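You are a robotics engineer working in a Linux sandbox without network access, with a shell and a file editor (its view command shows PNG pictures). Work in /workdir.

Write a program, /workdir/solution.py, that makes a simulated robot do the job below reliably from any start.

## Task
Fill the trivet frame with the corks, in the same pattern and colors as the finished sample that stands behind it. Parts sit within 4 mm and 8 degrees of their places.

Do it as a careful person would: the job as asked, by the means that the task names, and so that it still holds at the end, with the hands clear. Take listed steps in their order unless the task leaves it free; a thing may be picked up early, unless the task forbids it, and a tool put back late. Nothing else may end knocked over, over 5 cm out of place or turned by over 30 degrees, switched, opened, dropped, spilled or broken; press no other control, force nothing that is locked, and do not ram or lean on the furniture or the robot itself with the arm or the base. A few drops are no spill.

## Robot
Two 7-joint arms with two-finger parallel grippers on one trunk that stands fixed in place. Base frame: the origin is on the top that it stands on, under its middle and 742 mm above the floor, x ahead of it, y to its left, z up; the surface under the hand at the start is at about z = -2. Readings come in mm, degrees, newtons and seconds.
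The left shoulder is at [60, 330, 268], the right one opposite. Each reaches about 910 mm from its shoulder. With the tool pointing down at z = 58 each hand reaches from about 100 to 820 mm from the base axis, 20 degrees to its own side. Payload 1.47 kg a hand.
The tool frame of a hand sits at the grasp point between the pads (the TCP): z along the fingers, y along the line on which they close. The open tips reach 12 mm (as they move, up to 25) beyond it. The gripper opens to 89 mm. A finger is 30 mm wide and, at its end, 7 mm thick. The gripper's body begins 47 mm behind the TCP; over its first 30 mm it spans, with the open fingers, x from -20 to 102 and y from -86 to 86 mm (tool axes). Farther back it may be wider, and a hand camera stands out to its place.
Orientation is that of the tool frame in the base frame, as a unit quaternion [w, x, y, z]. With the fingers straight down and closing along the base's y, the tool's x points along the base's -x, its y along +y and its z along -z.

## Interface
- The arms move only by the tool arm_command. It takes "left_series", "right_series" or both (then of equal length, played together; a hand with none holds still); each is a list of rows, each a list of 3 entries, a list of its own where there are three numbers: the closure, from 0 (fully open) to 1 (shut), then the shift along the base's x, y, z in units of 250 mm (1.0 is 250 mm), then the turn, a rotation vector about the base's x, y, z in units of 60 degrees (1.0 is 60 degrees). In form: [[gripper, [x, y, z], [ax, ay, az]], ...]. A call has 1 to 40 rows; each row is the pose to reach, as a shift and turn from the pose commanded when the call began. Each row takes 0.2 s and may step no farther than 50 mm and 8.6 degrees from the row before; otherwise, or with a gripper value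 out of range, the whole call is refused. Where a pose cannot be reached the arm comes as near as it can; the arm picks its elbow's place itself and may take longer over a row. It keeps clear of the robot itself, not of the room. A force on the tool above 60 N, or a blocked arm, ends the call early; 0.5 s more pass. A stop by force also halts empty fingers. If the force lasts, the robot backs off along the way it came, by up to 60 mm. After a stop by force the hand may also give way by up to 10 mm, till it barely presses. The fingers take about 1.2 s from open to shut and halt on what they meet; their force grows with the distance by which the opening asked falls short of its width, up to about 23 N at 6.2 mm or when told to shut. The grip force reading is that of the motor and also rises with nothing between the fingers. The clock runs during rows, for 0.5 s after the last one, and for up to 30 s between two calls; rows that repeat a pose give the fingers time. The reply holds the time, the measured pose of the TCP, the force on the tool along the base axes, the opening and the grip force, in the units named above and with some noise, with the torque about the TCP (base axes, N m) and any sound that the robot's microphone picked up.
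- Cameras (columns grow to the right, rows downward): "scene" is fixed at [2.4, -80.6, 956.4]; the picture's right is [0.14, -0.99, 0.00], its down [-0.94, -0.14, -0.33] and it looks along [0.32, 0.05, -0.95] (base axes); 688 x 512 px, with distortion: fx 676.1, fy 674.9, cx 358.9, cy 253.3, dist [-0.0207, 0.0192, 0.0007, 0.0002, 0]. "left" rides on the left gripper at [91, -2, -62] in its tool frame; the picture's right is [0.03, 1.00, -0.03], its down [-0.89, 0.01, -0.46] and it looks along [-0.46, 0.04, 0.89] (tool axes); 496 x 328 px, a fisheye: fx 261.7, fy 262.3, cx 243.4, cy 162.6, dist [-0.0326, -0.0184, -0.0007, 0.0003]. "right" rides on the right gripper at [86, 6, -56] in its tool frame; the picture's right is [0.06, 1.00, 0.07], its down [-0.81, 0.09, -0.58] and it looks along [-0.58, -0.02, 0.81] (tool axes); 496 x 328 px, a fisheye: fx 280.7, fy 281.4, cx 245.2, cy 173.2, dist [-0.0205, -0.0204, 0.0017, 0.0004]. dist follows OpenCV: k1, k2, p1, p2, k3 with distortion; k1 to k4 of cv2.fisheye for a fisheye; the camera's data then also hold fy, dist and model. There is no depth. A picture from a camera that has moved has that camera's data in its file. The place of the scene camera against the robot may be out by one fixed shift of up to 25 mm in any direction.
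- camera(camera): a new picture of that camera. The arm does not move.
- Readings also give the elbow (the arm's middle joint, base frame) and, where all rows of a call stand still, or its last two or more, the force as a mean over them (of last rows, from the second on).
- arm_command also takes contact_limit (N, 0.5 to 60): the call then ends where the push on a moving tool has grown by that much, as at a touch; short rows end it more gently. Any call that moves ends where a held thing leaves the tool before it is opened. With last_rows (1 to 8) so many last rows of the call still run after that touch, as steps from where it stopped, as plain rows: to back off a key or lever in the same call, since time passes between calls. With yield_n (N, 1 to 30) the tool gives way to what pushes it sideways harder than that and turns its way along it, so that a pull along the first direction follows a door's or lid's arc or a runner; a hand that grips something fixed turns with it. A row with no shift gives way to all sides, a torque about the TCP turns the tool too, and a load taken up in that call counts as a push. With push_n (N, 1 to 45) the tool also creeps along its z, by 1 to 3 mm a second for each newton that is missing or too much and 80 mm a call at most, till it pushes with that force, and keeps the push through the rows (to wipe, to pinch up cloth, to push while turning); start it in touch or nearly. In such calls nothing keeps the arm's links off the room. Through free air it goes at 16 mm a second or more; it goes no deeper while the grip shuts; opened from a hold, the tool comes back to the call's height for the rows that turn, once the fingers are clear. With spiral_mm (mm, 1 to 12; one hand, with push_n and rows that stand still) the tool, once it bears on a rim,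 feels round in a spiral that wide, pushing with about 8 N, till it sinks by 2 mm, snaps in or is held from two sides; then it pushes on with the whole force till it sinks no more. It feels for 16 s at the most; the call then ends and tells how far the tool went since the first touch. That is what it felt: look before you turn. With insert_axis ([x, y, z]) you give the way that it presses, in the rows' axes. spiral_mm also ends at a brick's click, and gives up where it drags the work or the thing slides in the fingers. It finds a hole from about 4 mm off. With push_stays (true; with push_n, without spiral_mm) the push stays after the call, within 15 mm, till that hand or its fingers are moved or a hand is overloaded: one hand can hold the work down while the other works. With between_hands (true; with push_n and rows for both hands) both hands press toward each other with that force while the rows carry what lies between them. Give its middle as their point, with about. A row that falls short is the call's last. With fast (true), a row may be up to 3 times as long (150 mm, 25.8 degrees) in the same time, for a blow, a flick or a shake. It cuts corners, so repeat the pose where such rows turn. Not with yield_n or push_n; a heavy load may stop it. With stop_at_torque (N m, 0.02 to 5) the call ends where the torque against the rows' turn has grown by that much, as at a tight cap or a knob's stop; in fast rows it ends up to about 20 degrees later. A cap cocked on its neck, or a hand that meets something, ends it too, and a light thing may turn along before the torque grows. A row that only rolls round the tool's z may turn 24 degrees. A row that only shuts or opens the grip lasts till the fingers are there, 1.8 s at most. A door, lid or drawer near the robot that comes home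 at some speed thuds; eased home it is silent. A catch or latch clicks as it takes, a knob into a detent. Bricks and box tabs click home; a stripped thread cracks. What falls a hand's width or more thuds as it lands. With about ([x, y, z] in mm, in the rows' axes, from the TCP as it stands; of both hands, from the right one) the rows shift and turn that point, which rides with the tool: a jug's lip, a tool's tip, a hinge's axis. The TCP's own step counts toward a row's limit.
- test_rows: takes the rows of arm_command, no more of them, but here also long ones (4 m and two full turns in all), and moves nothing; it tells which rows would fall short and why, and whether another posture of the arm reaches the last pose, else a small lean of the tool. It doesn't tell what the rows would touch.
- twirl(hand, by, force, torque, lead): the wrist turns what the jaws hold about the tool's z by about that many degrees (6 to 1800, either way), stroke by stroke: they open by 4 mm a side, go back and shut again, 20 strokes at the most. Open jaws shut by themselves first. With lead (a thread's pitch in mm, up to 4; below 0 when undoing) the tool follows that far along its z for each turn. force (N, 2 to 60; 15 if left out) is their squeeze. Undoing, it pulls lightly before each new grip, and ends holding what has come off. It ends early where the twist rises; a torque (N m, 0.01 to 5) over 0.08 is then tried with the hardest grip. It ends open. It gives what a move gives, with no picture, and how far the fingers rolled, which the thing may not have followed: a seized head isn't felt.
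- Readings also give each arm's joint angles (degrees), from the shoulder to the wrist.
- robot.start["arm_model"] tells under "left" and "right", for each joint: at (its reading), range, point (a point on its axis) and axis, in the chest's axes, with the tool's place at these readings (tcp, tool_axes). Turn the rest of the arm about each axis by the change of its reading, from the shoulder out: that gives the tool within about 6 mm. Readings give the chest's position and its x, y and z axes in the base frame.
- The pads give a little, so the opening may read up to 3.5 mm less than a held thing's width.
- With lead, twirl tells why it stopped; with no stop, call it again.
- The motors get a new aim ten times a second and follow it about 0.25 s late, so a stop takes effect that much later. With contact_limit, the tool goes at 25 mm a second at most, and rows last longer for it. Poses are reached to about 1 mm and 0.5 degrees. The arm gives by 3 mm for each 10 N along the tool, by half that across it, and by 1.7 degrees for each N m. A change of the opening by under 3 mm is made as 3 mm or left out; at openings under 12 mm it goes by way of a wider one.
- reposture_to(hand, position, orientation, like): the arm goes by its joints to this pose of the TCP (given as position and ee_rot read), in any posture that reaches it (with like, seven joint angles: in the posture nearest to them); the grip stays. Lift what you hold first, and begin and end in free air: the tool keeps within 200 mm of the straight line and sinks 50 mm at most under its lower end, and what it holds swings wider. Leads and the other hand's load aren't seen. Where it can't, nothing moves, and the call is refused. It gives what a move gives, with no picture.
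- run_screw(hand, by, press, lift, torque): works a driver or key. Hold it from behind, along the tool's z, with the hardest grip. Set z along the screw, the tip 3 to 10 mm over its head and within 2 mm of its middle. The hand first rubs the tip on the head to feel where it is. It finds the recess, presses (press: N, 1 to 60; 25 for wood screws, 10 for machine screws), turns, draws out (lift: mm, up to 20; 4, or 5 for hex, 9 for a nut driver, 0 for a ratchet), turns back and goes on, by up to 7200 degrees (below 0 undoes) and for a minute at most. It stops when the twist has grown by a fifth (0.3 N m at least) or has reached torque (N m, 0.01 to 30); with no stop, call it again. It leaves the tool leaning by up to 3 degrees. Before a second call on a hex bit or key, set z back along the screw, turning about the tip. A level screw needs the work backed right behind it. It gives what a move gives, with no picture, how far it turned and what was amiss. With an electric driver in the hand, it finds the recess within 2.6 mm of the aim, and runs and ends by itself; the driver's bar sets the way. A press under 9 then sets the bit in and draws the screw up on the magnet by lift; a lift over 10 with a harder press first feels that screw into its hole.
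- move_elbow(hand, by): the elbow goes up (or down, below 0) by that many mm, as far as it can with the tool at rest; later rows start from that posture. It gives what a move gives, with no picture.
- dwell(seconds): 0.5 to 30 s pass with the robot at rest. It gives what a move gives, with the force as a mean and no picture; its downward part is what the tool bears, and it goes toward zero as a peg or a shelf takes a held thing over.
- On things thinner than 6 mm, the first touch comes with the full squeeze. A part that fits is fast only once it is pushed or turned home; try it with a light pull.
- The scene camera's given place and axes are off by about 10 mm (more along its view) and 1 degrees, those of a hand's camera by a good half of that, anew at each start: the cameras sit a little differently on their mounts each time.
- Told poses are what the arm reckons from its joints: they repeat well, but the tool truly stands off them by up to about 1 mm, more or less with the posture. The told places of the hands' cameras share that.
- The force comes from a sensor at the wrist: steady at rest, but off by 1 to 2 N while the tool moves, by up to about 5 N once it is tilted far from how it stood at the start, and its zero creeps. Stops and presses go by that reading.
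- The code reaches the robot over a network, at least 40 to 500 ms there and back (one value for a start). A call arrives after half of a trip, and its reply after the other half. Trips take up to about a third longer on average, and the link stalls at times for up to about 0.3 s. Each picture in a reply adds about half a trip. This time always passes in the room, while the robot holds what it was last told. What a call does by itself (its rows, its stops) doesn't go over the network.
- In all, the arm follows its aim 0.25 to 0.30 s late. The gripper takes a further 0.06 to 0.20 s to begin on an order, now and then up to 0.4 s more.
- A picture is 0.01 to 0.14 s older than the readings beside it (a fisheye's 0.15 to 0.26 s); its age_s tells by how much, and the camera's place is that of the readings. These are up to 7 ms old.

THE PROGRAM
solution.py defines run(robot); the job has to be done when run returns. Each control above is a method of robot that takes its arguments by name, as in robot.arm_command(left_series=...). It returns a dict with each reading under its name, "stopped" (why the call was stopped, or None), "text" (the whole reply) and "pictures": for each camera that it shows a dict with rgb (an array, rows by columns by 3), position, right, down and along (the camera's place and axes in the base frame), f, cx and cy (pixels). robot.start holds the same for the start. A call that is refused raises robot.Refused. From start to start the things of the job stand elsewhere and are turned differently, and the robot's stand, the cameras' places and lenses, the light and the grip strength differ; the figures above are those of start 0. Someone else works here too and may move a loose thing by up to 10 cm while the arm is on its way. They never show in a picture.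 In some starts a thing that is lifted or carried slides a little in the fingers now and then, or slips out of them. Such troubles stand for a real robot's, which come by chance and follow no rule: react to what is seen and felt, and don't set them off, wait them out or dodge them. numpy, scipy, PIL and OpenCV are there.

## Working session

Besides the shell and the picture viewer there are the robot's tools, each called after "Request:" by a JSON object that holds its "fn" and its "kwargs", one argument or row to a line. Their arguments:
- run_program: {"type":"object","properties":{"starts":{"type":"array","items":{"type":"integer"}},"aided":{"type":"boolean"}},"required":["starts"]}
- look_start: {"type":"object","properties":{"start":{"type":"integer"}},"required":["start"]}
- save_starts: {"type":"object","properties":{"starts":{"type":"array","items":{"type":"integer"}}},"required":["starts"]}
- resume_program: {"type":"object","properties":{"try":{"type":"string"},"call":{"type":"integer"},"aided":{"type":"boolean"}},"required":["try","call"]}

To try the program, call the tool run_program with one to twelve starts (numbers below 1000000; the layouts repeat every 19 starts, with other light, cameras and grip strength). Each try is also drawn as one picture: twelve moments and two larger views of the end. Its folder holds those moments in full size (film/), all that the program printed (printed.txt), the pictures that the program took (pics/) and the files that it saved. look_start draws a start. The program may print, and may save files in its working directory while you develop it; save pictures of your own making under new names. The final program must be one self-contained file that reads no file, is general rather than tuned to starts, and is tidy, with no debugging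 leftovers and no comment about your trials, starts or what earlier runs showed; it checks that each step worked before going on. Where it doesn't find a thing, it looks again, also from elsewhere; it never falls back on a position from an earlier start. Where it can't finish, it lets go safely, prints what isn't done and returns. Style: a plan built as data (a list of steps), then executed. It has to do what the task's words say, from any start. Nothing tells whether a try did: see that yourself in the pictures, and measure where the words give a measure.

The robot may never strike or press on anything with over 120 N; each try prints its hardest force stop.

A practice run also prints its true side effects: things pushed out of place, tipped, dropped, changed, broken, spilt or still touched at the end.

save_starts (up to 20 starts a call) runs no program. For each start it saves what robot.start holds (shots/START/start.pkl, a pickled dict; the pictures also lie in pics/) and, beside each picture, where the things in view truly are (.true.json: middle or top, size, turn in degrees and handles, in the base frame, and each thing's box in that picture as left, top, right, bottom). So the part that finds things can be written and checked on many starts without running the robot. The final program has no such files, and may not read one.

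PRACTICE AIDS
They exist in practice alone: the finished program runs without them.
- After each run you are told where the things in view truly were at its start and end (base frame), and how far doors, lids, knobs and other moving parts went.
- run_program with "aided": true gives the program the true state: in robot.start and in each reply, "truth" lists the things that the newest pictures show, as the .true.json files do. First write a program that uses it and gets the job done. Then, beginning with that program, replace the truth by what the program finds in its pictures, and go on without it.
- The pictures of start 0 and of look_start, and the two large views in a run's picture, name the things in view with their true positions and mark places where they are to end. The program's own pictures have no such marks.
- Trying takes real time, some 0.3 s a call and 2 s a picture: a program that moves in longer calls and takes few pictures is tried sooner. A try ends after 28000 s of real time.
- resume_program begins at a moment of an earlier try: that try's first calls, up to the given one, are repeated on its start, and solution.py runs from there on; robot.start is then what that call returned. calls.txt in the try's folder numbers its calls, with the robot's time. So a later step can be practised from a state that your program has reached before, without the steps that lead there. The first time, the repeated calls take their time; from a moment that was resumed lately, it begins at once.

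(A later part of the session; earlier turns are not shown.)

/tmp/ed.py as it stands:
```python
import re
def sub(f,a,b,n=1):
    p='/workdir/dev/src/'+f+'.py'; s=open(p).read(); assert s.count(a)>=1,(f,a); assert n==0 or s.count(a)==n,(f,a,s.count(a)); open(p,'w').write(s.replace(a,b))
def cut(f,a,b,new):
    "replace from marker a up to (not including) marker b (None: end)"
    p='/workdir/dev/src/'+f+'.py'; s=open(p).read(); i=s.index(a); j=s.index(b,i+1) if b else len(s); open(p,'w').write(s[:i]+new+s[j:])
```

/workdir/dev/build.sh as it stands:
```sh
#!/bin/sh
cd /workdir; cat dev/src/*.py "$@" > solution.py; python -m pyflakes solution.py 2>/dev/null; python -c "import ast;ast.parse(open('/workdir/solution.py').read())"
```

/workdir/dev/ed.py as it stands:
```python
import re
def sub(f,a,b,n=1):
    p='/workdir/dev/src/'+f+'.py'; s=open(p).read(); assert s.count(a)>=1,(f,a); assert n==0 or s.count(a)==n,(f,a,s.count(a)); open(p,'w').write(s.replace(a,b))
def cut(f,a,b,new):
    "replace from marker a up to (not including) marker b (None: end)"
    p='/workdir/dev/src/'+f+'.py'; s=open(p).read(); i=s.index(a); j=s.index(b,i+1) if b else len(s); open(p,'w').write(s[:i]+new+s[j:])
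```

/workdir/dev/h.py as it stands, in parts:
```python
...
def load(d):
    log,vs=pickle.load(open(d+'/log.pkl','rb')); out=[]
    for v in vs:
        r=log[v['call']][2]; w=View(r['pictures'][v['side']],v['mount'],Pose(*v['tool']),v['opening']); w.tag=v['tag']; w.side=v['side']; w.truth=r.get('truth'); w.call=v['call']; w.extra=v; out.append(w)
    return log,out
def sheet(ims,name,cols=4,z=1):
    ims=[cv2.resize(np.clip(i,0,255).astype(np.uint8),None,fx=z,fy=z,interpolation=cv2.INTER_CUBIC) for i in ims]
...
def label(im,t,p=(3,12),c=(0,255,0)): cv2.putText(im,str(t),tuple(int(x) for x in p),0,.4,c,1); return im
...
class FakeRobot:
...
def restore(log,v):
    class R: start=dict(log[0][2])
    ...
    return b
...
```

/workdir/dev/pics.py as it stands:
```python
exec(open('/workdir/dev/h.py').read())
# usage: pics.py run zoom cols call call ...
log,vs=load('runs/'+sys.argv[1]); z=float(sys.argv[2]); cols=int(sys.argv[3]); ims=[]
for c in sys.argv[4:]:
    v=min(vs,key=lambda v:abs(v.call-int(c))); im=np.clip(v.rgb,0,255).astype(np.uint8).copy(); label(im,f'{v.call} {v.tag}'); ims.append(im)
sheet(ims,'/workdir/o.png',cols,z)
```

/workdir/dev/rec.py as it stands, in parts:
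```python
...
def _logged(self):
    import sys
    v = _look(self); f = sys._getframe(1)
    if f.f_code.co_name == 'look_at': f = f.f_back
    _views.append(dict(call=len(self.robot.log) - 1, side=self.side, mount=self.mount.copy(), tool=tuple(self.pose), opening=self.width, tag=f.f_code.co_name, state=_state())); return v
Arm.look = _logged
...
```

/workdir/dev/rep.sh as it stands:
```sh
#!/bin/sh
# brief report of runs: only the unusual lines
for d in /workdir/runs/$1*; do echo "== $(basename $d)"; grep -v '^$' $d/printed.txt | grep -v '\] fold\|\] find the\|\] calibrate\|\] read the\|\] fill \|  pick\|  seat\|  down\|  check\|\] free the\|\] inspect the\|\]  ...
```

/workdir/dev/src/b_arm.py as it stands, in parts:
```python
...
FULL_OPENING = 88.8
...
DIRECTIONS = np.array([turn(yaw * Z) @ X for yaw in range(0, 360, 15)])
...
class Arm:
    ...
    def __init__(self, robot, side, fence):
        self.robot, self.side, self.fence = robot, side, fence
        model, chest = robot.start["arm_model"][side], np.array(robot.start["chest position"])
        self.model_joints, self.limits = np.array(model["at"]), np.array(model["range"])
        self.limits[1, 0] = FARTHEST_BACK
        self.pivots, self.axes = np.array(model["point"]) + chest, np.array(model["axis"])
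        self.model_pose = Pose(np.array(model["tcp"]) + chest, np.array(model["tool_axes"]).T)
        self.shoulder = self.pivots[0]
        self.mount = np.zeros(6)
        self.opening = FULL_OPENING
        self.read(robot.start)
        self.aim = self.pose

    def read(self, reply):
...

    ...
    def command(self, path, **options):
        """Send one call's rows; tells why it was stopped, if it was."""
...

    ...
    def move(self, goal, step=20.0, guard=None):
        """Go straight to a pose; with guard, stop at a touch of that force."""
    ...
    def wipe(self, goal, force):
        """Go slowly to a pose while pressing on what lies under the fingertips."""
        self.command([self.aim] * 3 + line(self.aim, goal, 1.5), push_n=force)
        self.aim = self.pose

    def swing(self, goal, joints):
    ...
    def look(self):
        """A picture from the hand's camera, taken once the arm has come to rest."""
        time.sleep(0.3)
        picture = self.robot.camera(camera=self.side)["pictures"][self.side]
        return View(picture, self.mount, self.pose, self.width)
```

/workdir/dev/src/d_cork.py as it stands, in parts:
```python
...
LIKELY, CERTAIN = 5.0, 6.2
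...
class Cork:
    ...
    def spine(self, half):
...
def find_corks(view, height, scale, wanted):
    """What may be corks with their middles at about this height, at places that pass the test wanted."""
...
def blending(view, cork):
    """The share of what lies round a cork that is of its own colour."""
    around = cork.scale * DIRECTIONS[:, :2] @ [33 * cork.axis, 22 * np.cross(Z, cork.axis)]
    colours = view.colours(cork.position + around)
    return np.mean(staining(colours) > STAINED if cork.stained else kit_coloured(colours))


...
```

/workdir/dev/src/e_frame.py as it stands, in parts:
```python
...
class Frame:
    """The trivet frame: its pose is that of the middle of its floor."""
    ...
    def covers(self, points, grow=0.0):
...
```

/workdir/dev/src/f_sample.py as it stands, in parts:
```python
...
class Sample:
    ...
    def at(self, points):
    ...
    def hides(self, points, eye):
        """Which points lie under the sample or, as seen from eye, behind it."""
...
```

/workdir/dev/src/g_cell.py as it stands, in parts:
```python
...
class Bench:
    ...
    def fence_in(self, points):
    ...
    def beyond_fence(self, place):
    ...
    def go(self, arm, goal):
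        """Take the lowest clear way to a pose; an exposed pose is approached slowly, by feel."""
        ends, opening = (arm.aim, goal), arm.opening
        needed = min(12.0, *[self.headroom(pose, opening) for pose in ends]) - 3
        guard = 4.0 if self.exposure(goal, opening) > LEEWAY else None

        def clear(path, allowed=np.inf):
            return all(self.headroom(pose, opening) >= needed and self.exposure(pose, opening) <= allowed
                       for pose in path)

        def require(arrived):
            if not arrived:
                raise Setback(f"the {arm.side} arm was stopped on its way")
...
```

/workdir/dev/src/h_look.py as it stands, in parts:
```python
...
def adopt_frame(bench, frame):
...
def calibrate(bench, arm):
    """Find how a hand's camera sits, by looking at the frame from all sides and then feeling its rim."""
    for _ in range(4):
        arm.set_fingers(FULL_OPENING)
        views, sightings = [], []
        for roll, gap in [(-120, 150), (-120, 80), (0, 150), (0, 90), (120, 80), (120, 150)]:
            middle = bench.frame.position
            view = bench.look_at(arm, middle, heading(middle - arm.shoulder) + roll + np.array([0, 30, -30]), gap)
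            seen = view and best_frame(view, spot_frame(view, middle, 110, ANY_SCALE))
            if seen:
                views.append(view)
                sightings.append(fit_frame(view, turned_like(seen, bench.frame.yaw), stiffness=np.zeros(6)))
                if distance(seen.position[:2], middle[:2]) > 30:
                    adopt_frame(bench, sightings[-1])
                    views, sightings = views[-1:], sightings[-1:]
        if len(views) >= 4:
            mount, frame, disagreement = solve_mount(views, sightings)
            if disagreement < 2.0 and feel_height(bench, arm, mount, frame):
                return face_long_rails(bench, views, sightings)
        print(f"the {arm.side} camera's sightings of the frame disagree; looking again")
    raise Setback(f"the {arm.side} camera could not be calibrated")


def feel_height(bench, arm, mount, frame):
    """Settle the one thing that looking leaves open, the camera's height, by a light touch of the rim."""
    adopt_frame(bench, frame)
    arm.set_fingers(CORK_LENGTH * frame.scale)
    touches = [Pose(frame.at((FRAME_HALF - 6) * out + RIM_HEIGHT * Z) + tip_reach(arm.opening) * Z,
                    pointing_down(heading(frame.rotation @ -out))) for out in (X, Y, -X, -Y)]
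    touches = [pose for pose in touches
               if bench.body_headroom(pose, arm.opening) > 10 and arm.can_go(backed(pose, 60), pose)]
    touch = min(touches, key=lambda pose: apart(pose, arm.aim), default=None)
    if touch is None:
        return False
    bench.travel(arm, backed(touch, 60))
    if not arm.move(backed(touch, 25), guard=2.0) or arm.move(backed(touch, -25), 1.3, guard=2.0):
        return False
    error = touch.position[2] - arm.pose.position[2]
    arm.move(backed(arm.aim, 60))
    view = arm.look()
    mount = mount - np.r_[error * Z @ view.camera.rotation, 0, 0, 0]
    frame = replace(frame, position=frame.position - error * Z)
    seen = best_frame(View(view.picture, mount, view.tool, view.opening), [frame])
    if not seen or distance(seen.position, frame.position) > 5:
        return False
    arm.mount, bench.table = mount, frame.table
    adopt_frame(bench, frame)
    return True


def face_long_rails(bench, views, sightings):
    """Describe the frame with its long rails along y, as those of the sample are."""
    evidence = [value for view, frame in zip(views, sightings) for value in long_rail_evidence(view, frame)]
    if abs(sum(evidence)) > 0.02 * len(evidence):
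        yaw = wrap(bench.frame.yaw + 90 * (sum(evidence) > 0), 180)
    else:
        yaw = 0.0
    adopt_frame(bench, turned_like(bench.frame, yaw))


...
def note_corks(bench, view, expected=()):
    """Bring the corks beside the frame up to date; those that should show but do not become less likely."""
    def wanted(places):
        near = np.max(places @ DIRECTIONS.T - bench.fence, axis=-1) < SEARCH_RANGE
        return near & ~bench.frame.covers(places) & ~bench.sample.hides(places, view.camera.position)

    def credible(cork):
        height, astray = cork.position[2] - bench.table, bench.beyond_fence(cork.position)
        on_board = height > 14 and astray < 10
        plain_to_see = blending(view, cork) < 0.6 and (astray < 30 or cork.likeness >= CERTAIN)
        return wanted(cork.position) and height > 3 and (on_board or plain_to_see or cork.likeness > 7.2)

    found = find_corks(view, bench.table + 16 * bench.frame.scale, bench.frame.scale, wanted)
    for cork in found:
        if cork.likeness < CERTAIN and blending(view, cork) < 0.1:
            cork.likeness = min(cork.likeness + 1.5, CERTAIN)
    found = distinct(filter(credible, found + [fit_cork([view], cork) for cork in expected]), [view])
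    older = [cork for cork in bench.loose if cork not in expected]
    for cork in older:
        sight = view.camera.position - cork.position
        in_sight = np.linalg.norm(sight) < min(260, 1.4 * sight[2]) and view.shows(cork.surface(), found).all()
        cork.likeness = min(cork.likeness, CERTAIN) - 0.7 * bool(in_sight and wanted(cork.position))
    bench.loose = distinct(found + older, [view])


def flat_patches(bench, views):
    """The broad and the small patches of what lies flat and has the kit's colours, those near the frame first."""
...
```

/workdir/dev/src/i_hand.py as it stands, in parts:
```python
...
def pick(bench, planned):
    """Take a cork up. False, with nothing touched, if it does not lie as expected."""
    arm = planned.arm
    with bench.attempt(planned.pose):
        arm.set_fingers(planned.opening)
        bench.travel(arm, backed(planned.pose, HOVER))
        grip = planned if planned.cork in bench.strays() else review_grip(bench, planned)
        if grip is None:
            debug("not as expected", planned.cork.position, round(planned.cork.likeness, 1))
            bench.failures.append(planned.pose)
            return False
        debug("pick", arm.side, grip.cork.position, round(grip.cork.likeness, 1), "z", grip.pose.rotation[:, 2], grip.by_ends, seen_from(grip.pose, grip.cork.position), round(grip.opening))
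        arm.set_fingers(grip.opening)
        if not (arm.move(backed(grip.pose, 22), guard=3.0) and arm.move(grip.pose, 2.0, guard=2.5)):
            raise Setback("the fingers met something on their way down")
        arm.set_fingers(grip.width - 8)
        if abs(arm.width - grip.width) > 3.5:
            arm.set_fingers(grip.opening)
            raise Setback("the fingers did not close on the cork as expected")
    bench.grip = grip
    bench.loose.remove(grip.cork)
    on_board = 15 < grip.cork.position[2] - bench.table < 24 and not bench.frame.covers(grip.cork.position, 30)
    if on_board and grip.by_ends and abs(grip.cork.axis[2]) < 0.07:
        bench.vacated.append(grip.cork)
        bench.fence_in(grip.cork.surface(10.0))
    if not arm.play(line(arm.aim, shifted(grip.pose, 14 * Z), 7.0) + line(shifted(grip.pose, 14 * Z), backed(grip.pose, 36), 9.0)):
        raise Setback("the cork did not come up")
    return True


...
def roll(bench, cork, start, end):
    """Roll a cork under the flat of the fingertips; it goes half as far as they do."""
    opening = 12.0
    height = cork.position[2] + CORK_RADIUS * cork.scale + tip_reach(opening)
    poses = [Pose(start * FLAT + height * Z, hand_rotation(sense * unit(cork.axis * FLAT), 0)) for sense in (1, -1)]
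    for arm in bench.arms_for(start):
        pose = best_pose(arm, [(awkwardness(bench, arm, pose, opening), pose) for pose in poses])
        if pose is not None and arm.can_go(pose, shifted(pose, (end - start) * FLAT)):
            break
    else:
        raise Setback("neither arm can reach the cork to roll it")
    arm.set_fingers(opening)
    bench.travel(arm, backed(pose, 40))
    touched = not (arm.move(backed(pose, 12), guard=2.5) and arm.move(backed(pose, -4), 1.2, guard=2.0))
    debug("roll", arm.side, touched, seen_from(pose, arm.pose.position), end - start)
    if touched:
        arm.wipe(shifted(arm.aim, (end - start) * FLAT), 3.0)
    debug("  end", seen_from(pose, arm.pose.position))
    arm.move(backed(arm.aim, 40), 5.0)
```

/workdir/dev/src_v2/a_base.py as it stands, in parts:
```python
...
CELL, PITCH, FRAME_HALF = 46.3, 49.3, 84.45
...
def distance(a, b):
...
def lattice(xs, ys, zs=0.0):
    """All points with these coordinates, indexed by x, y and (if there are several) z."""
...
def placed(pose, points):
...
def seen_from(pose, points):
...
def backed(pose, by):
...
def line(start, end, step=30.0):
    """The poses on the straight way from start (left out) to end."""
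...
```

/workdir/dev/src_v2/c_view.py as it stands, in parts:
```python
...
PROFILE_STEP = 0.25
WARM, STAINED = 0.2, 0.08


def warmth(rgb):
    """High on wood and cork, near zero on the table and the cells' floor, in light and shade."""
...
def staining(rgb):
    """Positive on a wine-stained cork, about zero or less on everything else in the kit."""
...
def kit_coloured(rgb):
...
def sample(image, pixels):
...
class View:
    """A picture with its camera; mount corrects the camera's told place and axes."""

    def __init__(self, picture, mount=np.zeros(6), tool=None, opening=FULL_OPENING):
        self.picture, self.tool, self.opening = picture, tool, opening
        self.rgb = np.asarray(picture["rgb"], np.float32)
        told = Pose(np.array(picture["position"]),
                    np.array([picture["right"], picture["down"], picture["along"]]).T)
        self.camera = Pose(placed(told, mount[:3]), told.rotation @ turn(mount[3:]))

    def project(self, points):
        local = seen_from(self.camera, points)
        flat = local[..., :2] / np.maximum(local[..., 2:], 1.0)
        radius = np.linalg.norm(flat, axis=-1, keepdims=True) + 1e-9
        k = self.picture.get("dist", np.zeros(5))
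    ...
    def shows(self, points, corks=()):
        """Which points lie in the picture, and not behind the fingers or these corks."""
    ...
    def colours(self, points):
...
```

```bash
cd /workdir && cat > /tmp/e.py <<'EOF'
exec(open('/workdir/dev/ed.py').read())
sub('i_hand',"arm.move(backed(grip.pose, 22), guard=3.0)","arm.move(backed(grip.pose, 22), guard=4.5)")
sub('g_cell',"guard = 4.0 if self.exposure","guard = 4.5 if self.exposure")
sub('b_arm','''        """Go slowly to a pose while pressing on what lies under the fingertips."""
        self.command([self.aim] * 3 + line(self.aim, goal, 1.5), push_n=force)
        self.aim = self.pose
''','''        """Go slowly to a pose while pressing on what lies under the fingertips, then come off it."""
        self.command([self.aim] * 3 + line(self.aim, goal, 1.5), push_n=force)
        self.command(line(self.aim, backed(self.aim, 15), 5.0))
        self.aim = self.pose
''')
sub('i_hand',"    arm.move(backed(arm.aim, 40), 5.0)\n","    arm.move(backed(arm.aim, 35))\n")
sub('i_hand',"arm.move(backed(pose, 12), guard=2.5)","arm.move(backed(pose, 12), guard=4.5)")
sub('h_look',"arm.move(backed(touch, 25), guard=2.0)","arm.move(backed(touch, 25), guard=3.5)")
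EOF
python /tmp/e.py; dev/build.sh dev/rec.py; export OMP_NUM_THREADS=1 OPENBLAS_NUM_THREADS=1 && cat > /tmp/a.py <<'EOF'
exec(open('/workdir/dev/h.py').read())
from multiprocessing import Pool
def one(d):
    log,vs=load(d); out=[]
    w=[v for v in vs if v.tag=='survey'][:4]; b=restore(log,w[0]); w=[v for v in w if v.call<w[0].call+14]
    b.fence[:]=-1000; b.frame=Frame(*w[0].extra['state']['frame']); adopt_frame(b,b.frame); t=time.time()
    P,S=flat_patches(b,w); boards=[p for p in P if p.width>120 and p.fullness>.8 and distance(p.position,b.frame.position)<450][:2]; t=time.time()-t
    for board in boards: b.fence_in(placed(board, lattice([-0.5, 0.5], [-0.5, 0.5]) * (board.length, board.width, 0)))
    print(d[9:],len(w),[(round(p.length),round(p.width),round(p.fullness,2),round(distance(p.position,b.frame.position))) for p in P[:3]],[round(b.beyond_fence(p.position)) for p in S if b.beyond_fence(p.position)<200],round(t,1),flush=True)
    for v in [v for v in vs if v.tag in('survey','look_closely')][:10]:
        b.loose=[]; note_corks(b,v)
        for c in b.loose:
            if not any((np.abs(seen_from(p,c.position))[:2]<(p.length/2+5,p.width/2+5)).all() for p in boards):
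                x,y=v.project(c.position); r=distance(v.camera.position,c.position); s=40*270/r
                im=cv2.warpAffine(v.rgb,np.array([[50/s,0,50-x*50/s],[0,50/s,50-y*50/s]]),(100,100),flags=cv2.INTER_CUBIC)
                out.append((d[14:],c.position,c.likeness,b.beyond_fence(c.position),r,np.clip(im*1.3,0,255).astype(np.uint8),blending(v,c)))
    return out
with Pool(2) as p: R=sum(p.map(one,sorted(glob.glob('runs/01[145]*'))+['runs/012_start59','runs/012_start61','runs/012_start68']),[])
R.sort(key=lambda r:-r[2]); print(len(R))
sheet([label(label(r[5].copy(),f'{r[0]} {r[2]:.1f} {r[6]:.1f}'),f'o{r[3]:.0f} r{r[4]:.0f}',(3,95)) for r in R[:98]],'o.png',14)
EOF
time python /tmp/a.py
```

```text
start0 4 [(255, 160, 0.94, 238), (217, 162, 0.9, 278), (146, 76, 0.82, 520)] [152, 187] 0.2
start70 4 [(229, 146, 0.9, 188), (274, 154, 0.92, 277), (100, 100, 0.81, 482)] [0, 0, 108, 116, 184, 136] 0.2
start72 4 [(273, 148, 0.92, 192), (234, 153, 0.92, 221), (93, 76, 0.79, 324)] [115, 145, 118, 189, 137, 156, 150] 0.2
start10 4 [(229, 152, 0.9, 251), (280, 145, 0.91, 269), (97, 97, 0.81, 470)] [0, 36, 101, 122, 185, 146] 0.1
start73 4 [(252, 151, 0.92, 229), (234, 161, 0.91, 318), (130, 85, 0.81, 324)] [104, 138, 198, 186, 121, 121, 125, 193, 189, 188, 188] 0.1
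start69 4 [(271, 161, 0.92, 226), (229, 158, 0.9, 246), (160, 85, 0.79, 449)] [0, 3, 56, 128, 158, 135, 195] 0.1
start74 4 [(280, 150, 0.91, 245), (213, 155, 0.91, 255), (132, 89, 0.79, 273)] [46, 129, 164, 188, 155, 155, 162, 161, 167, 154, 177] 0.1
start101 4 [(280, 166, 0.91, 196), (205, 151, 0.91, 274), (310, 110, 0.75, 503)] [86, 106, 127, 158, 190, 146, 87, 122, 93, 130] 0.1
start79 4 [(278, 155, 0.92, 240), (229, 164, 0.92, 272), (140, 75, 0.83, 430)] [100, 106, 190, 198] 0.1
start102 4 [(255, 150, 0.92, 216), (225, 165, 0.92, 301), (105, 100, 0.8, 491)] [110, 16, 170, 68, 160, 39, 43, 187, 184] 0.1
start100 4 [(289, 152, 0.91, 191), (230, 142, 0.9, 320), (90, 85, 0.8, 338)] [44, 69, 110, 77, 93, 129, 194] 0.1
start103 4 [(279, 145, 0.92, 243), (229, 142, 0.89, 275), (97, 93, 0.8, 510)] [0, 35, 156, 136, 194, 143, 160, 164, 188, 185] 0.1
start104 4 [(196, 149, 0.89, 243), (270, 154, 0.91, 300), (100, 97, 0.82, 474)] [46, 62, 181, 177, 151, 152] 0.1
start96 4 [(288, 164, 0.93, 231), (218, 163, 0.91, 290), (104, 100, 0.78, 514)] [5, 90, 162, 101, 161] 0.1
start109 4 [(223, 155, 0.9, 239), (285, 150, 0.91, 297), (115, 111, 0.78, 570)] [0, 159, 44, 129, 182, 192, 122, 185] 0.2
start59 4 [(225, 144, 0.88, 256), (294, 152, 0.91, 260), (210, 90, 0.79, 437)] [48, 78, 113, 100, 126, 153, 164, 167, 196, 140, 186] 0.1
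start113 4 [(224, 164, 0.9, 260), (275, 145, 0.91, 261), (105, 100, 0.8, 483)] [71, 124, 91, 113, 148, 174, 153] 0.1
start61 4 [(230, 145, 0.94, 215), (273, 160, 0.91, 262), (72, 72, 0.79, 274)] [130, 165, 160] 0.1
start68 4 [(215, 153, 0.9, 212), (259, 146, 0.91, 306), (97, 97, 0.79, 525)] [71, 59, 104, 98, 134, 162, 144, 196, 146, 155, 188] 0.1
14
real	1m59.363s
user	3m45.394s
sys	0m1.124s
```

View /workdir/o.png

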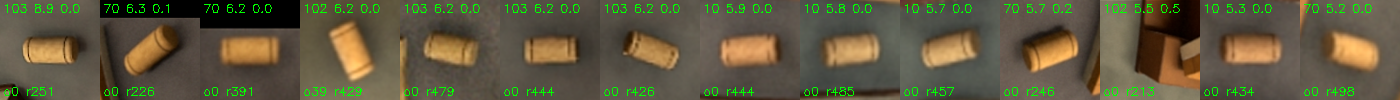

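```bash
cd /workdir && export OMP_NUM_THREADS=1 OPENBLAS_NUM_THREADS=1 && cat > /tmp/b.py <<'EOF'
exec(open('/workdir/dev/h.py').read())
ims=[]
for d,P in (('014_start73',(558.8,365.3,3.5)),('015_start101',(452,-295,4)),('015_start102',(490,409,8)),('015_start102',(104,225,8))):
    log,vs=load('runs/'+d); P=np.array(P)
    w=[v for v in vs if v.tag in('survey','look_closely')][:10]; b=restore(log,w[0])
    for v in w:
        if not v.shows(P[None])[0]: continue
        f=[c for c in find_corks(v,b.table+16,b.frame.scale,lambda p:~b.frame.covers(p)&~b.sample.hides(p,v.camera.position)) if distance(c.position,P)<20]
        g=find_corks(v,b.table+16,b.frame.scale,lambda p:np.linalg.norm(p-P,axis=-1)<30)
        c=max(g,key=lambda c:c.likeness,default=None); r=distance(v.camera.position,P)
        print(d,v.call,round(r),b.sample.hides(P,v.camera.position),len(f),c and (round(c.likeness,1),round(float(blending(v,c)),2),c.position-P))
        x,y=v.project(P); s=40*270/r
        ims.append(cv2.warpAffine(v.rgb*1.3,np.array([[50/s,0,50-x*50/s],[0,50/s,50-y*50/s]]),(100,100),flags=cv2.INTER_CUBIC))
sheet(ims,'o.png',14)
EOF
python /tmp/b.py
```

```text
014_start73 52 470 False 1 (4.5, 0.0, array([-1.81, -0.88,  3.87]))
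014_start73 58 605 False 0 None
014_start73 60 520 False 1 (3.6, 0.46, array([-2.81,  2.08,  5.43]))
015_start101 69 484 False 1 (4.3, 0.0, array([-4.13,  9.47, 11.27]))
015_start101 71 451 False 1 (4.3, 0.08, array([3.9 , 1.63, 5.21]))
015_start101 75 676 False 0 None
015_start101 77 664 False 1 (4.6, 0.29, array([6.73, 8.31, 5.77]))
015_start101 86 287 False 1 (5.4, 0.21, array([-0.18,  1.24,  1.94]))
015_start101 88 328 False 0 None
015_start102 48 667 False 0 None
015_start102 50 623 False 0 None
015_start102 54 466 False 1 (3.8, 0.58, array([-2.93, -0.84,  4.48]))
015_start102 56 430 False 1 (5.5, 0.04, array([-1.22,  0.47,  2.21]))
015_start102 60 219 False 2 (5.3, 0.25, array([-2.51, -1.01,  1.47]))
015_start102 62 242 False 1 (7.1, 1.0, array([-2.55, -1.54,  1.89]))
015_start102 56 604 False 0 None
015_start102 58 356 False 0 None
015_start102 60 415 False 0 None
015_start102 69 518 False 0 None
```

```bash
cd /workdir && cp o.png o2.png && python dev/pics.py 015_start102 0.8 3 60 62 227 && python - <<'EOF'
import cv2,numpy as np
a=cv2.imread('/workdir/o.png'); b=cv2.imread('/workdir/o2.png'); W=max(a.shape[1],b.shape[1]); p=lambda i:np.pad(i,((0,0),(0,W-i.shape[1]),(0,0)))
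cv2.imwrite('/workdir/o.png',np.vstack([p(a),p(b)]))
EOF
```

```text
(no output)
```

View /workdir/o.png

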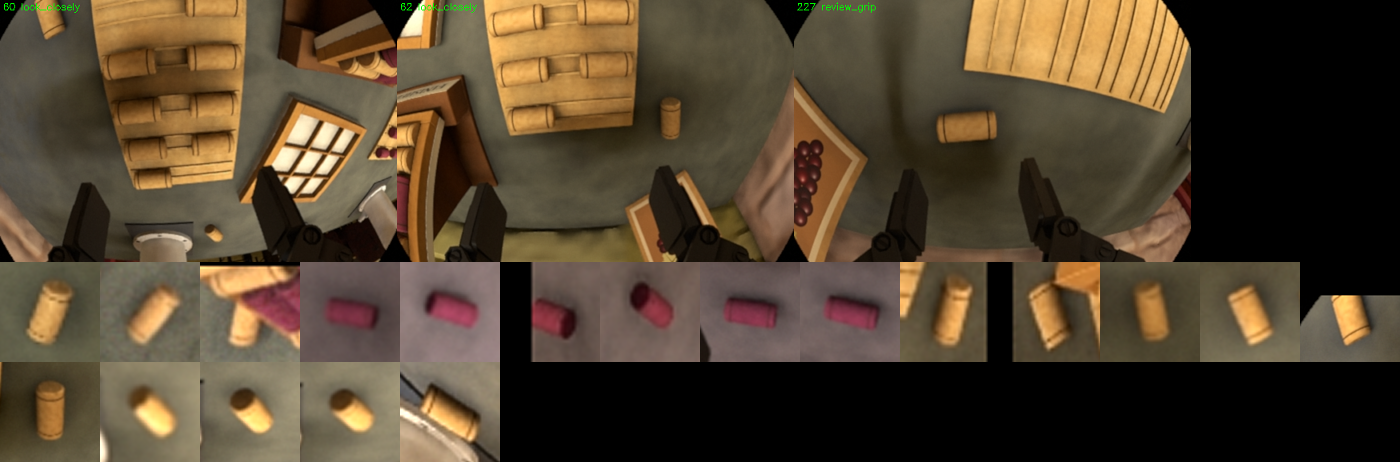

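Request:
{"fn": "save_starts", "kwargs": {
  "starts": [200,201,202,203,204,205,206,207,208,209,210,211,212,213,214,215,216,217,218,219]
}}

```text
shots/200: start.pkl, pics/000_scene.true.json, pics/000_right.true.json, pics/000_left.true.json
shots/201: start.pkl, pics/000_scene.true.json, pics/000_right.true.json, pics/000_left.true.json
shots/202: start.pkl, pics/000_scene.true.json, pics/000_right.true.json, pics/000_left.true.json
shots/203: start.pkl, pics/000_scene.true.json, pics/000_right.true.json, pics/000_left.true.json
shots/204: start.pkl, pics/000_scene.true.json, pics/000_right.true.json, pics/000_left.true.json
shots/205: start.pkl, pics/000_scene.true.json, pics/000_right.true.json, pics/000_left.true.json
shots/206: start.pkl, pics/000_scene.true.json, pics/000_right.true.json, pics/000_left.true.json
shots/207: start.pkl, pics/000_scene.true.json, pics/000_right.true.json, pics/000_left.true.json
shots/208: start.pkl, pics/000_scene.true.json, pics/000_right.true.json, pics/000_left.true.json
shots/209: start.pkl, pics/000_scene.true.json, pics/000_right.true.json, pics/000_left.true.json
shots/210: start.pkl, pics/000_scene.true.json, pics/000_right.true.json, pics/000_left.true.json
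shots/211: start.pkl, pics/000_scene.true.json, pics/000_right.true.json, pics/000_left.true.json
shots/212: start.pkl, pics/000_scene.true.json, pics/000_right.true.json, pics/000_left.true.json
shots/213: start.pkl, pics/000_scene.true.json, pics/000_right.true.json, pics/000_left.true.json
shots/214: start.pkl, pics/000_scene.true.json, pics/000_right.true.json, pics/000_left.true.json
shots/215: start.pkl, pics/000_scene.true.json, pics/000_right.true.json, pics/000_left.true.json
shots/216: start.pkl, pics/000_scene.true.json, pics/000_right.true.json, pics/000_left.true.json
shots/217: start.pkl, pics/000_scene.true.json, pics/000_right.true.json, pics/000_left.true.json
shots/218: start.pkl, pics/000_scene.true.json, pics/000_right.true.json, pics/000_left.true.json
shots/219: start.pkl, pics/000_scene.true.json, pics/000_right.true.json, pics/000_left.true.json
```

Request:
{"fn": "save_starts", "kwargs": {
  "starts": [220,221,222,223,224,225,226,227,228,229,230,231,232,233,234,235,236,237,238,239]
}}

```text
shots/220: start.pkl, pics/000_scene.true.json, pics/000_right.true.json, pics/000_left.true.json
shots/221: start.pkl, pics/000_scene.true.json, pics/000_right.true.json, pics/000_left.true.json
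shots/222: start.pkl, pics/000_scene.true.json, pics/000_right.true.json, pics/000_left.true.json
shots/223: start.pkl, pics/000_scene.true.json, pics/000_right.true.json, pics/000_left.true.json
shots/224: start.pkl, pics/000_scene.true.json, pics/000_right.true.json, pics/000_left.true.json
shots/225: start.pkl, pics/000_scene.true.json, pics/000_right.true.json, pics/000_left.true.json
shots/226: start.pkl, pics/000_scene.true.json, pics/000_right.true.json, pics/000_left.true.json
shots/227: start.pkl, pics/000_scene.true.json, pics/000_right.true.json, pics/000_left.true.json
shots/228: start.pkl, pics/000_scene.true.json, pics/000_right.true.json, pics/000_left.true.json
shots/229: start.pkl, pics/000_scene.true.json, pics/000_right.true.json, pics/000_left.true.json
shots/230: start.pkl, pics/000_scene.true.json, pics/000_right.true.json, pics/000_left.true.json
shots/231: start.pkl, pics/000_scene.true.json, pics/000_right.true.json, pics/000_left.true.json
shots/232: start.pkl, pics/000_scene.true.json, pics/000_right.true.json, pics/000_left.true.json
shots/233: start.pkl, pics/000_scene.true.json, pics/000_right.true.json, pics/000_left.true.json
shots/234: start.pkl, pics/000_scene.true.json, pics/000_right.true.json, pics/000_left.true.json
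shots/235: start.pkl, pics/000_scene.true.json, pics/000_right.true.json, pics/000_left.true.json
shots/236: start.pkl, pics/000_scene.true.json, pics/000_right.true.json, pics/000_left.true.json
shots/237: start.pkl, pics/000_scene.true.json, pics/000_right.true.json, pics/000_left.true.json
shots/238: start.pkl, pics/000_scene.true.json, pics/000_right.true.json, pics/000_left.true.json
shots/239: start.pkl, pics/000_scene.true.json, pics/000_right.true.json, pics/000_left.true.json
```

```bash
cd /workdir; export OMP_NUM_THREADS=1 OPENBLAS_NUM_THREADS=1 && cat > /tmp/c.py <<'EOF'
exec(open('/workdir/dev/h.py').read())
R=[]
for d in sorted(glob.glob('shots/*'),key=lambda d:int(d[6:])):
    st=pickle.load(open(d+'/start.pkl','rb'))
    for s in ('left','right'):
        v=View(st['pictures'][s]); T=json.load(open(f'{d}/pics/000_{s}.true.json')); T=T if isinstance(T,list) else T['things']
        F=[t for t in T if 'frame' in t['name']]
        if not F: continue
        c=np.array(F[0]['centre']); g=(c+lattice(np.arange(-130,130,6),np.arange(-170,170,6))-12*Z); ok=v.shows(g)&(np.linalg.norm(g-c,axis=-1)>120)
        if ok.sum()<300: continue
        col=v.colours(g)[ok]; w=warmth(col); col=col[w<np.percentile(w,10)+.12]; col=col[col.sum(1)>np.percentile(col.sum(1),30)]; tb=np.median(col,0)
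        k={}
        for kind in ('plain','stained'):
            P=np.array([t['centre'] for t in T if kind in t['name']]).reshape(-1,3); P=P[v.shows(P)]
            if len(P)>3:
                C=v.colours(P[:,None]+lattice(np.arange(-10,11,2),np.arange(-10,11,2)).reshape(-1,3)).reshape(-1,3)
                k[kind]=np.median(C[staining(C)>np.percentile(staining(C),60)] if kind=='stained' else C,0)
            else: k[kind]=np.full(3,np.nan)
        R.append((int(d[6:]),s=='left',tb.mean(),warmth(tb),staining(tb),warmth(k['plain']),staining(k['plain']),warmth(k['stained']),staining(k['stained'])))
R=np.array(R); print(len(R)); print(np.nanpercentile(R[:,2:],[0,5,50,95,100],axis=0))
print(R[np.argsort(-R[:,3])[:5]]); print(R[np.argsort(R[:,3])[:3]]); print(R[np.argsort(-R[:,4])[:5]]); print(R[np.argsort(R[:,4])[:3]]); print(R[np.argsort(R[:,2])[:3]]); print(R[np.argsort(-np.nan_to_num(R[:,6],nan=-1))[:3]])
EOF
python /tmp/c.py
```

```text
125
[[ 52.1    0.01  -0.17   0.3   -0.27   0.2    0.24]
 [ 57.38   0.03  -0.11   0.31  -0.23   0.25   0.26]
 [ 78.77   0.09  -0.04   0.38  -0.15   0.31   0.34]
 [102.63   0.14   0.02   0.45  -0.08   0.38   0.41]
 [124.76   0.18   0.07   0.5   -0.01   0.4    0.48]]
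[[237.     0.    60.55   0.18   0.02    nan    nan    nan    nan]
 [239.     0.    77.42   0.17  -0.09    nan    nan   0.38   0.33]
 [238.     0.    85.47   0.16  -0.02    nan    nan   0.4    0.4 ]
 [ 11.     0.    59.36   0.16  -0.16    nan    nan   0.37   0.3 ]
 [226.     1.   105.64   0.15  -0.08   0.41  -0.08    nan    nan]]
[[ 38.     0.    55.83   0.01  -0.02    nan    nan   0.25   0.36]
 [217.     0.    87.28   0.01   0.07   0.31  -0.01   0.24   0.46]
 [231.     0.    75.12   0.01  -0.05    nan    nan   0.29   0.36]]
[[217.     0.    87.28   0.01   0.07   0.31  -0.01   0.24   0.46]
 [225.     1.   103.21   0.03   0.06   0.33  -0.11   0.27   0.35]
 [208.     0.    74.53   0.05   0.05    nan    nan    nan    nan]
 [210.     0.    68.38   0.09   0.03   0.4   -0.12   0.33   0.36]
 [211.     0.    83.75   0.08   0.03    nan    nan   0.34   0.36]]
[[213.     0.    61.93   0.13  -0.17    nan    nan   0.36   0.24]
 [226.     0.   124.76   0.1   -0.16    nan    nan    nan    nan]
 [ 11.     0.    59.36   0.16  -0.16    nan    nan   0.37   0.3 ]]
[[ 23.     1.    52.1    0.12  -0.11   0.38  -0.16    nan    nan]
 [203.     1.    52.36   0.06   0.02   0.39  -0.05   0.28   0.48]
 [ 15.     0.    55.45   0.08  -0.06    nan    nan    nan    nan]]
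[[217.     0.    87.28   0.01   0.07   0.31  -0.01   0.24   0.46]
 [203.     1.    52.36   0.06   0.02   0.39  -0.05   0.28   0.48]
 [  5.     0.    83.97   0.07   0.02   0.3   -0.07   0.25   0.38]]
```

```bash
cd /workdir && cat > /tmp/e.py <<'EOF'
exec(open('/workdir/dev/ed.py').read())
sub('d_cork','''    colours = view.colours(cork.position + around)
    return np.mean(staining(colours) > STAINED if cork.stained else kit_coloured(colours))
''','''    measure = staining if cork.stained else warmth
    own = np.median(measure(view.colours(cork.spine(12.0))))
    return np.mean(measure(view.colours(cork.position + around)) > 0.6 * own)
''')
sub('h_look','''        if cork.likeness < CERTAIN and blending(view, cork) < 0.1:
            cork.likeness = min(cork.likeness + 1.5, CERTAIN)
''','''        if cork.likeness < CERTAIN and blending(view, cork) < 0.15:
            cork.likeness = min(cork.likeness + 2.0, CERTAIN)
''')
sub('c_view',"WARM, STAINED = 0.2, 0.08\n","WARM, STAINED = 0.2, 0.1\nTABLE_TINT = np.array([1.07, 1.01, 0.92])  # each camera is balanced so that the table shows like this\n")
sub('c_view','''    """A picture with its camera; mount corrects the camera's told place and axes."""

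    def __init__(self, picture, mount=np.zeros(6), tool=None, opening=FULL_OPENING):
        self.picture, self.tool, self.opening = picture, tool, opening
        self.rgb = np.asarray(picture["rgb"], np.float32)
''','''    """A picture with its camera; mount corrects the camera's told place and axes, gains its colours."""

    def __init__(self, picture, mount=np.zeros(6), tool=None, opening=FULL_OPENING, gains=1.0):
        self.picture, self.tool, self.opening = picture, tool, opening
        self.rgb = np.asarray(picture["rgb"] * gains, np.float32)
''')
sub('b_arm',"        self.mount = np.zeros(6)\n","        self.mount, self.gains = np.zeros(6), np.ones(3)\n")
sub('b_arm',"View(picture, self.mount, self.pose, self.width)","View(picture, self.mount, self.pose, self.width, self.gains)")
sub('h_look','''                return face_long_rails(bench, views, sightings)
''','''                balance_colours(arm, views, sightings)
                return face_long_rails(bench, views, sightings)
''')
sub('h_look','''def face_long_rails(''','''def balance_colours(arm, views, sightings):
    """Take out a camera's colour cast, going by the table round the frame."""
    around = (FRAME_HALF + 22) * DIRECTIONS / np.abs(DIRECTIONS).max(1, keepdims=True)
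    colours = np.vstack([view.colours(frame.at(around))[view.shows(frame.at(around))]
                         for view, frame in zip(views, sightings)])
    table = np.mean(colours[warmth(colours) <= np.median(warmth(colours))], axis=0)
    arm.gains = arm.gains * np.clip(TABLE_TINT * table.mean() / table, 0.88, 1.12)


def face_long_rails(''')
EOF
python /tmp/e.py; sed -i "s/mount=self.mount.copy(),/mount=self.mount.copy(), gains=self.gains.copy(),/" dev/rec.py; sed -i "s/Pose(\*v\['tool'\]),v\['opening'\]); w.tag/Pose(*v['tool']),v['opening'],v.get('gains',1.0)); w.tag/" dev/h.py; dev/build.sh dev/rec.py
python - <<'EOF'
s=open('/tmp/a.py').read()
s=s.replace("    w=[v for v in vs if v.tag=='survey']","""    class A: pass
    G={}
    for side in ('left','right'):
        a=A(); a.gains=np.ones(3); cv=[v for v in vs if v.tag=='calibrate' and v.side==side][-5:]; f=Frame(*[v for v in vs if v.tag=='survey'][0].extra['state']['frame']); balance_colours(a,cv,[f]*9); G[side]=a.gains
    for v in vs: v.rgb=(v.rgb*G[v.side]).astype(np.float32)
    w=[v for v in vs if v.tag=='survey']""").replace("[round(b.beyond_fence(p.position)) for p in S if b.beyond_fence(p.position)<200],round(t,1)","*G.values()").replace("for p in P[:3]","for p in P[:2]")
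open('/tmp/a.py','w').write(s)
EOF
export OMP_NUM_THREADS=1 OPENBLAS_NUM_THREADS=1; python /tmp/a.py
```

```text
start0 4 [(259, 164, 0.92, 238), (218, 163, 0.92, 278)] [1.02 1.03 0.95] [1.01 1.01 0.99]
start70 4 [(227, 146, 0.89, 188), (271, 153, 0.92, 277)] [0.95 1.02 1.04] [0.98 1.   1.03]
start72 4 [(269, 147, 0.91, 192), (234, 151, 0.91, 220)] [0.96 1.04 1.01] [0.93 1.05 1.03]
start10 4 [(231, 154, 0.9, 251), (280, 145, 0.92, 269)] [0.97 1.01 1.02] [1.06 0.96 0.98]
start73 4 [(250, 150, 0.91, 230), (233, 159, 0.9, 318)] [1.01 0.94 1.06] [0.99 0.97 1.05]
start69 4 [(270, 160, 0.91, 226), (229, 157, 0.9, 246)] [0.99 0.99 1.02] [0.97 0.98 1.05]
start74 4 [(280, 150, 0.91, 245), (212, 154, 0.9, 255)] [0.98 0.98 1.04] [0.98 1.   1.03]
start101 4 [(279, 165, 0.91, 196), (203, 151, 0.9, 273)] [0.94 1.04 1.02] [0.97 1.06 0.97]
start79 4 [(279, 156, 0.92, 240), (228, 163, 0.92, 273)] [1.   1.01 0.99] [1.01 0.94 1.06]
start102 4 [(252, 148, 0.92, 215), (221, 162, 0.9, 300)] [0.96 0.96 1.1 ] [0.93 0.97 1.12]
start100 4 [(289, 152, 0.91, 191), (230, 142, 0.9, 320)] [1.01 0.97 1.03] [1.02 0.97 1.02]
start103 4 [(279, 144, 0.92, 243), (227, 141, 0.89, 275)] [1.   0.99 1.02] [0.98 0.99 1.04]
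start104 4 [(202, 149, 0.9, 243), (271, 154, 0.92, 302)] [1.04 1.04 0.92] [1.02 0.99 0.98]
start96 4 [(288, 162, 0.92, 231), (216, 163, 0.91, 290)] [0.94 1.02 1.05] [1.01 0.95 1.04]
start109 4 [(220, 155, 0.9, 239), (285, 150, 0.91, 297)] [1.02 0.96 1.02] [0.99 0.98 1.03]
start59 4 [(229, 143, 0.9, 256), (293, 153, 0.91, 261)] [1.03 1.01 0.96] [0.98 1.   1.03]
start113 4 [(220, 165, 0.92, 260), (275, 144, 0.91, 261)] [0.97 1.05 0.99] [1.04 0.99 0.96]
start61 4 [(230, 145, 0.93, 215), (272, 158, 0.91, 262)] [0.96 0.99 1.06] [1.   1.   1.01]
start68 4 [(216, 153, 0.91, 211), (260, 147, 0.91, 306)] [1.03 0.98 1.  ] [1.07 0.94 0.99]
22
```

View /workdir/o.png

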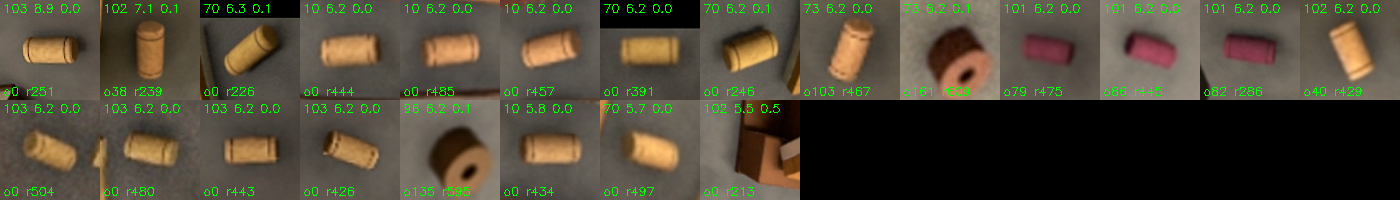

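```bash
cd /workdir && cat > /tmp/e.py <<'EOF'
exec(open('/workdir/dev/ed.py').read())
sub('d_cork',"[33 * cork.axis, 22 * np.cross(Z, cork.axis)]","[33 * cork.axis, 20 * np.cross(Z, cork.axis)]")
sub('h_look',"blending(view, cork) < 0.15:","blending(view, cork) < 0.1:")
EOF
python /tmp/e.py; dev/build.sh dev/rec.py; sed -i 's/\\] fold\\|/\\] fold\\|\\] lift\\|/' dev/rep.sh
```

```text
(no output)
```

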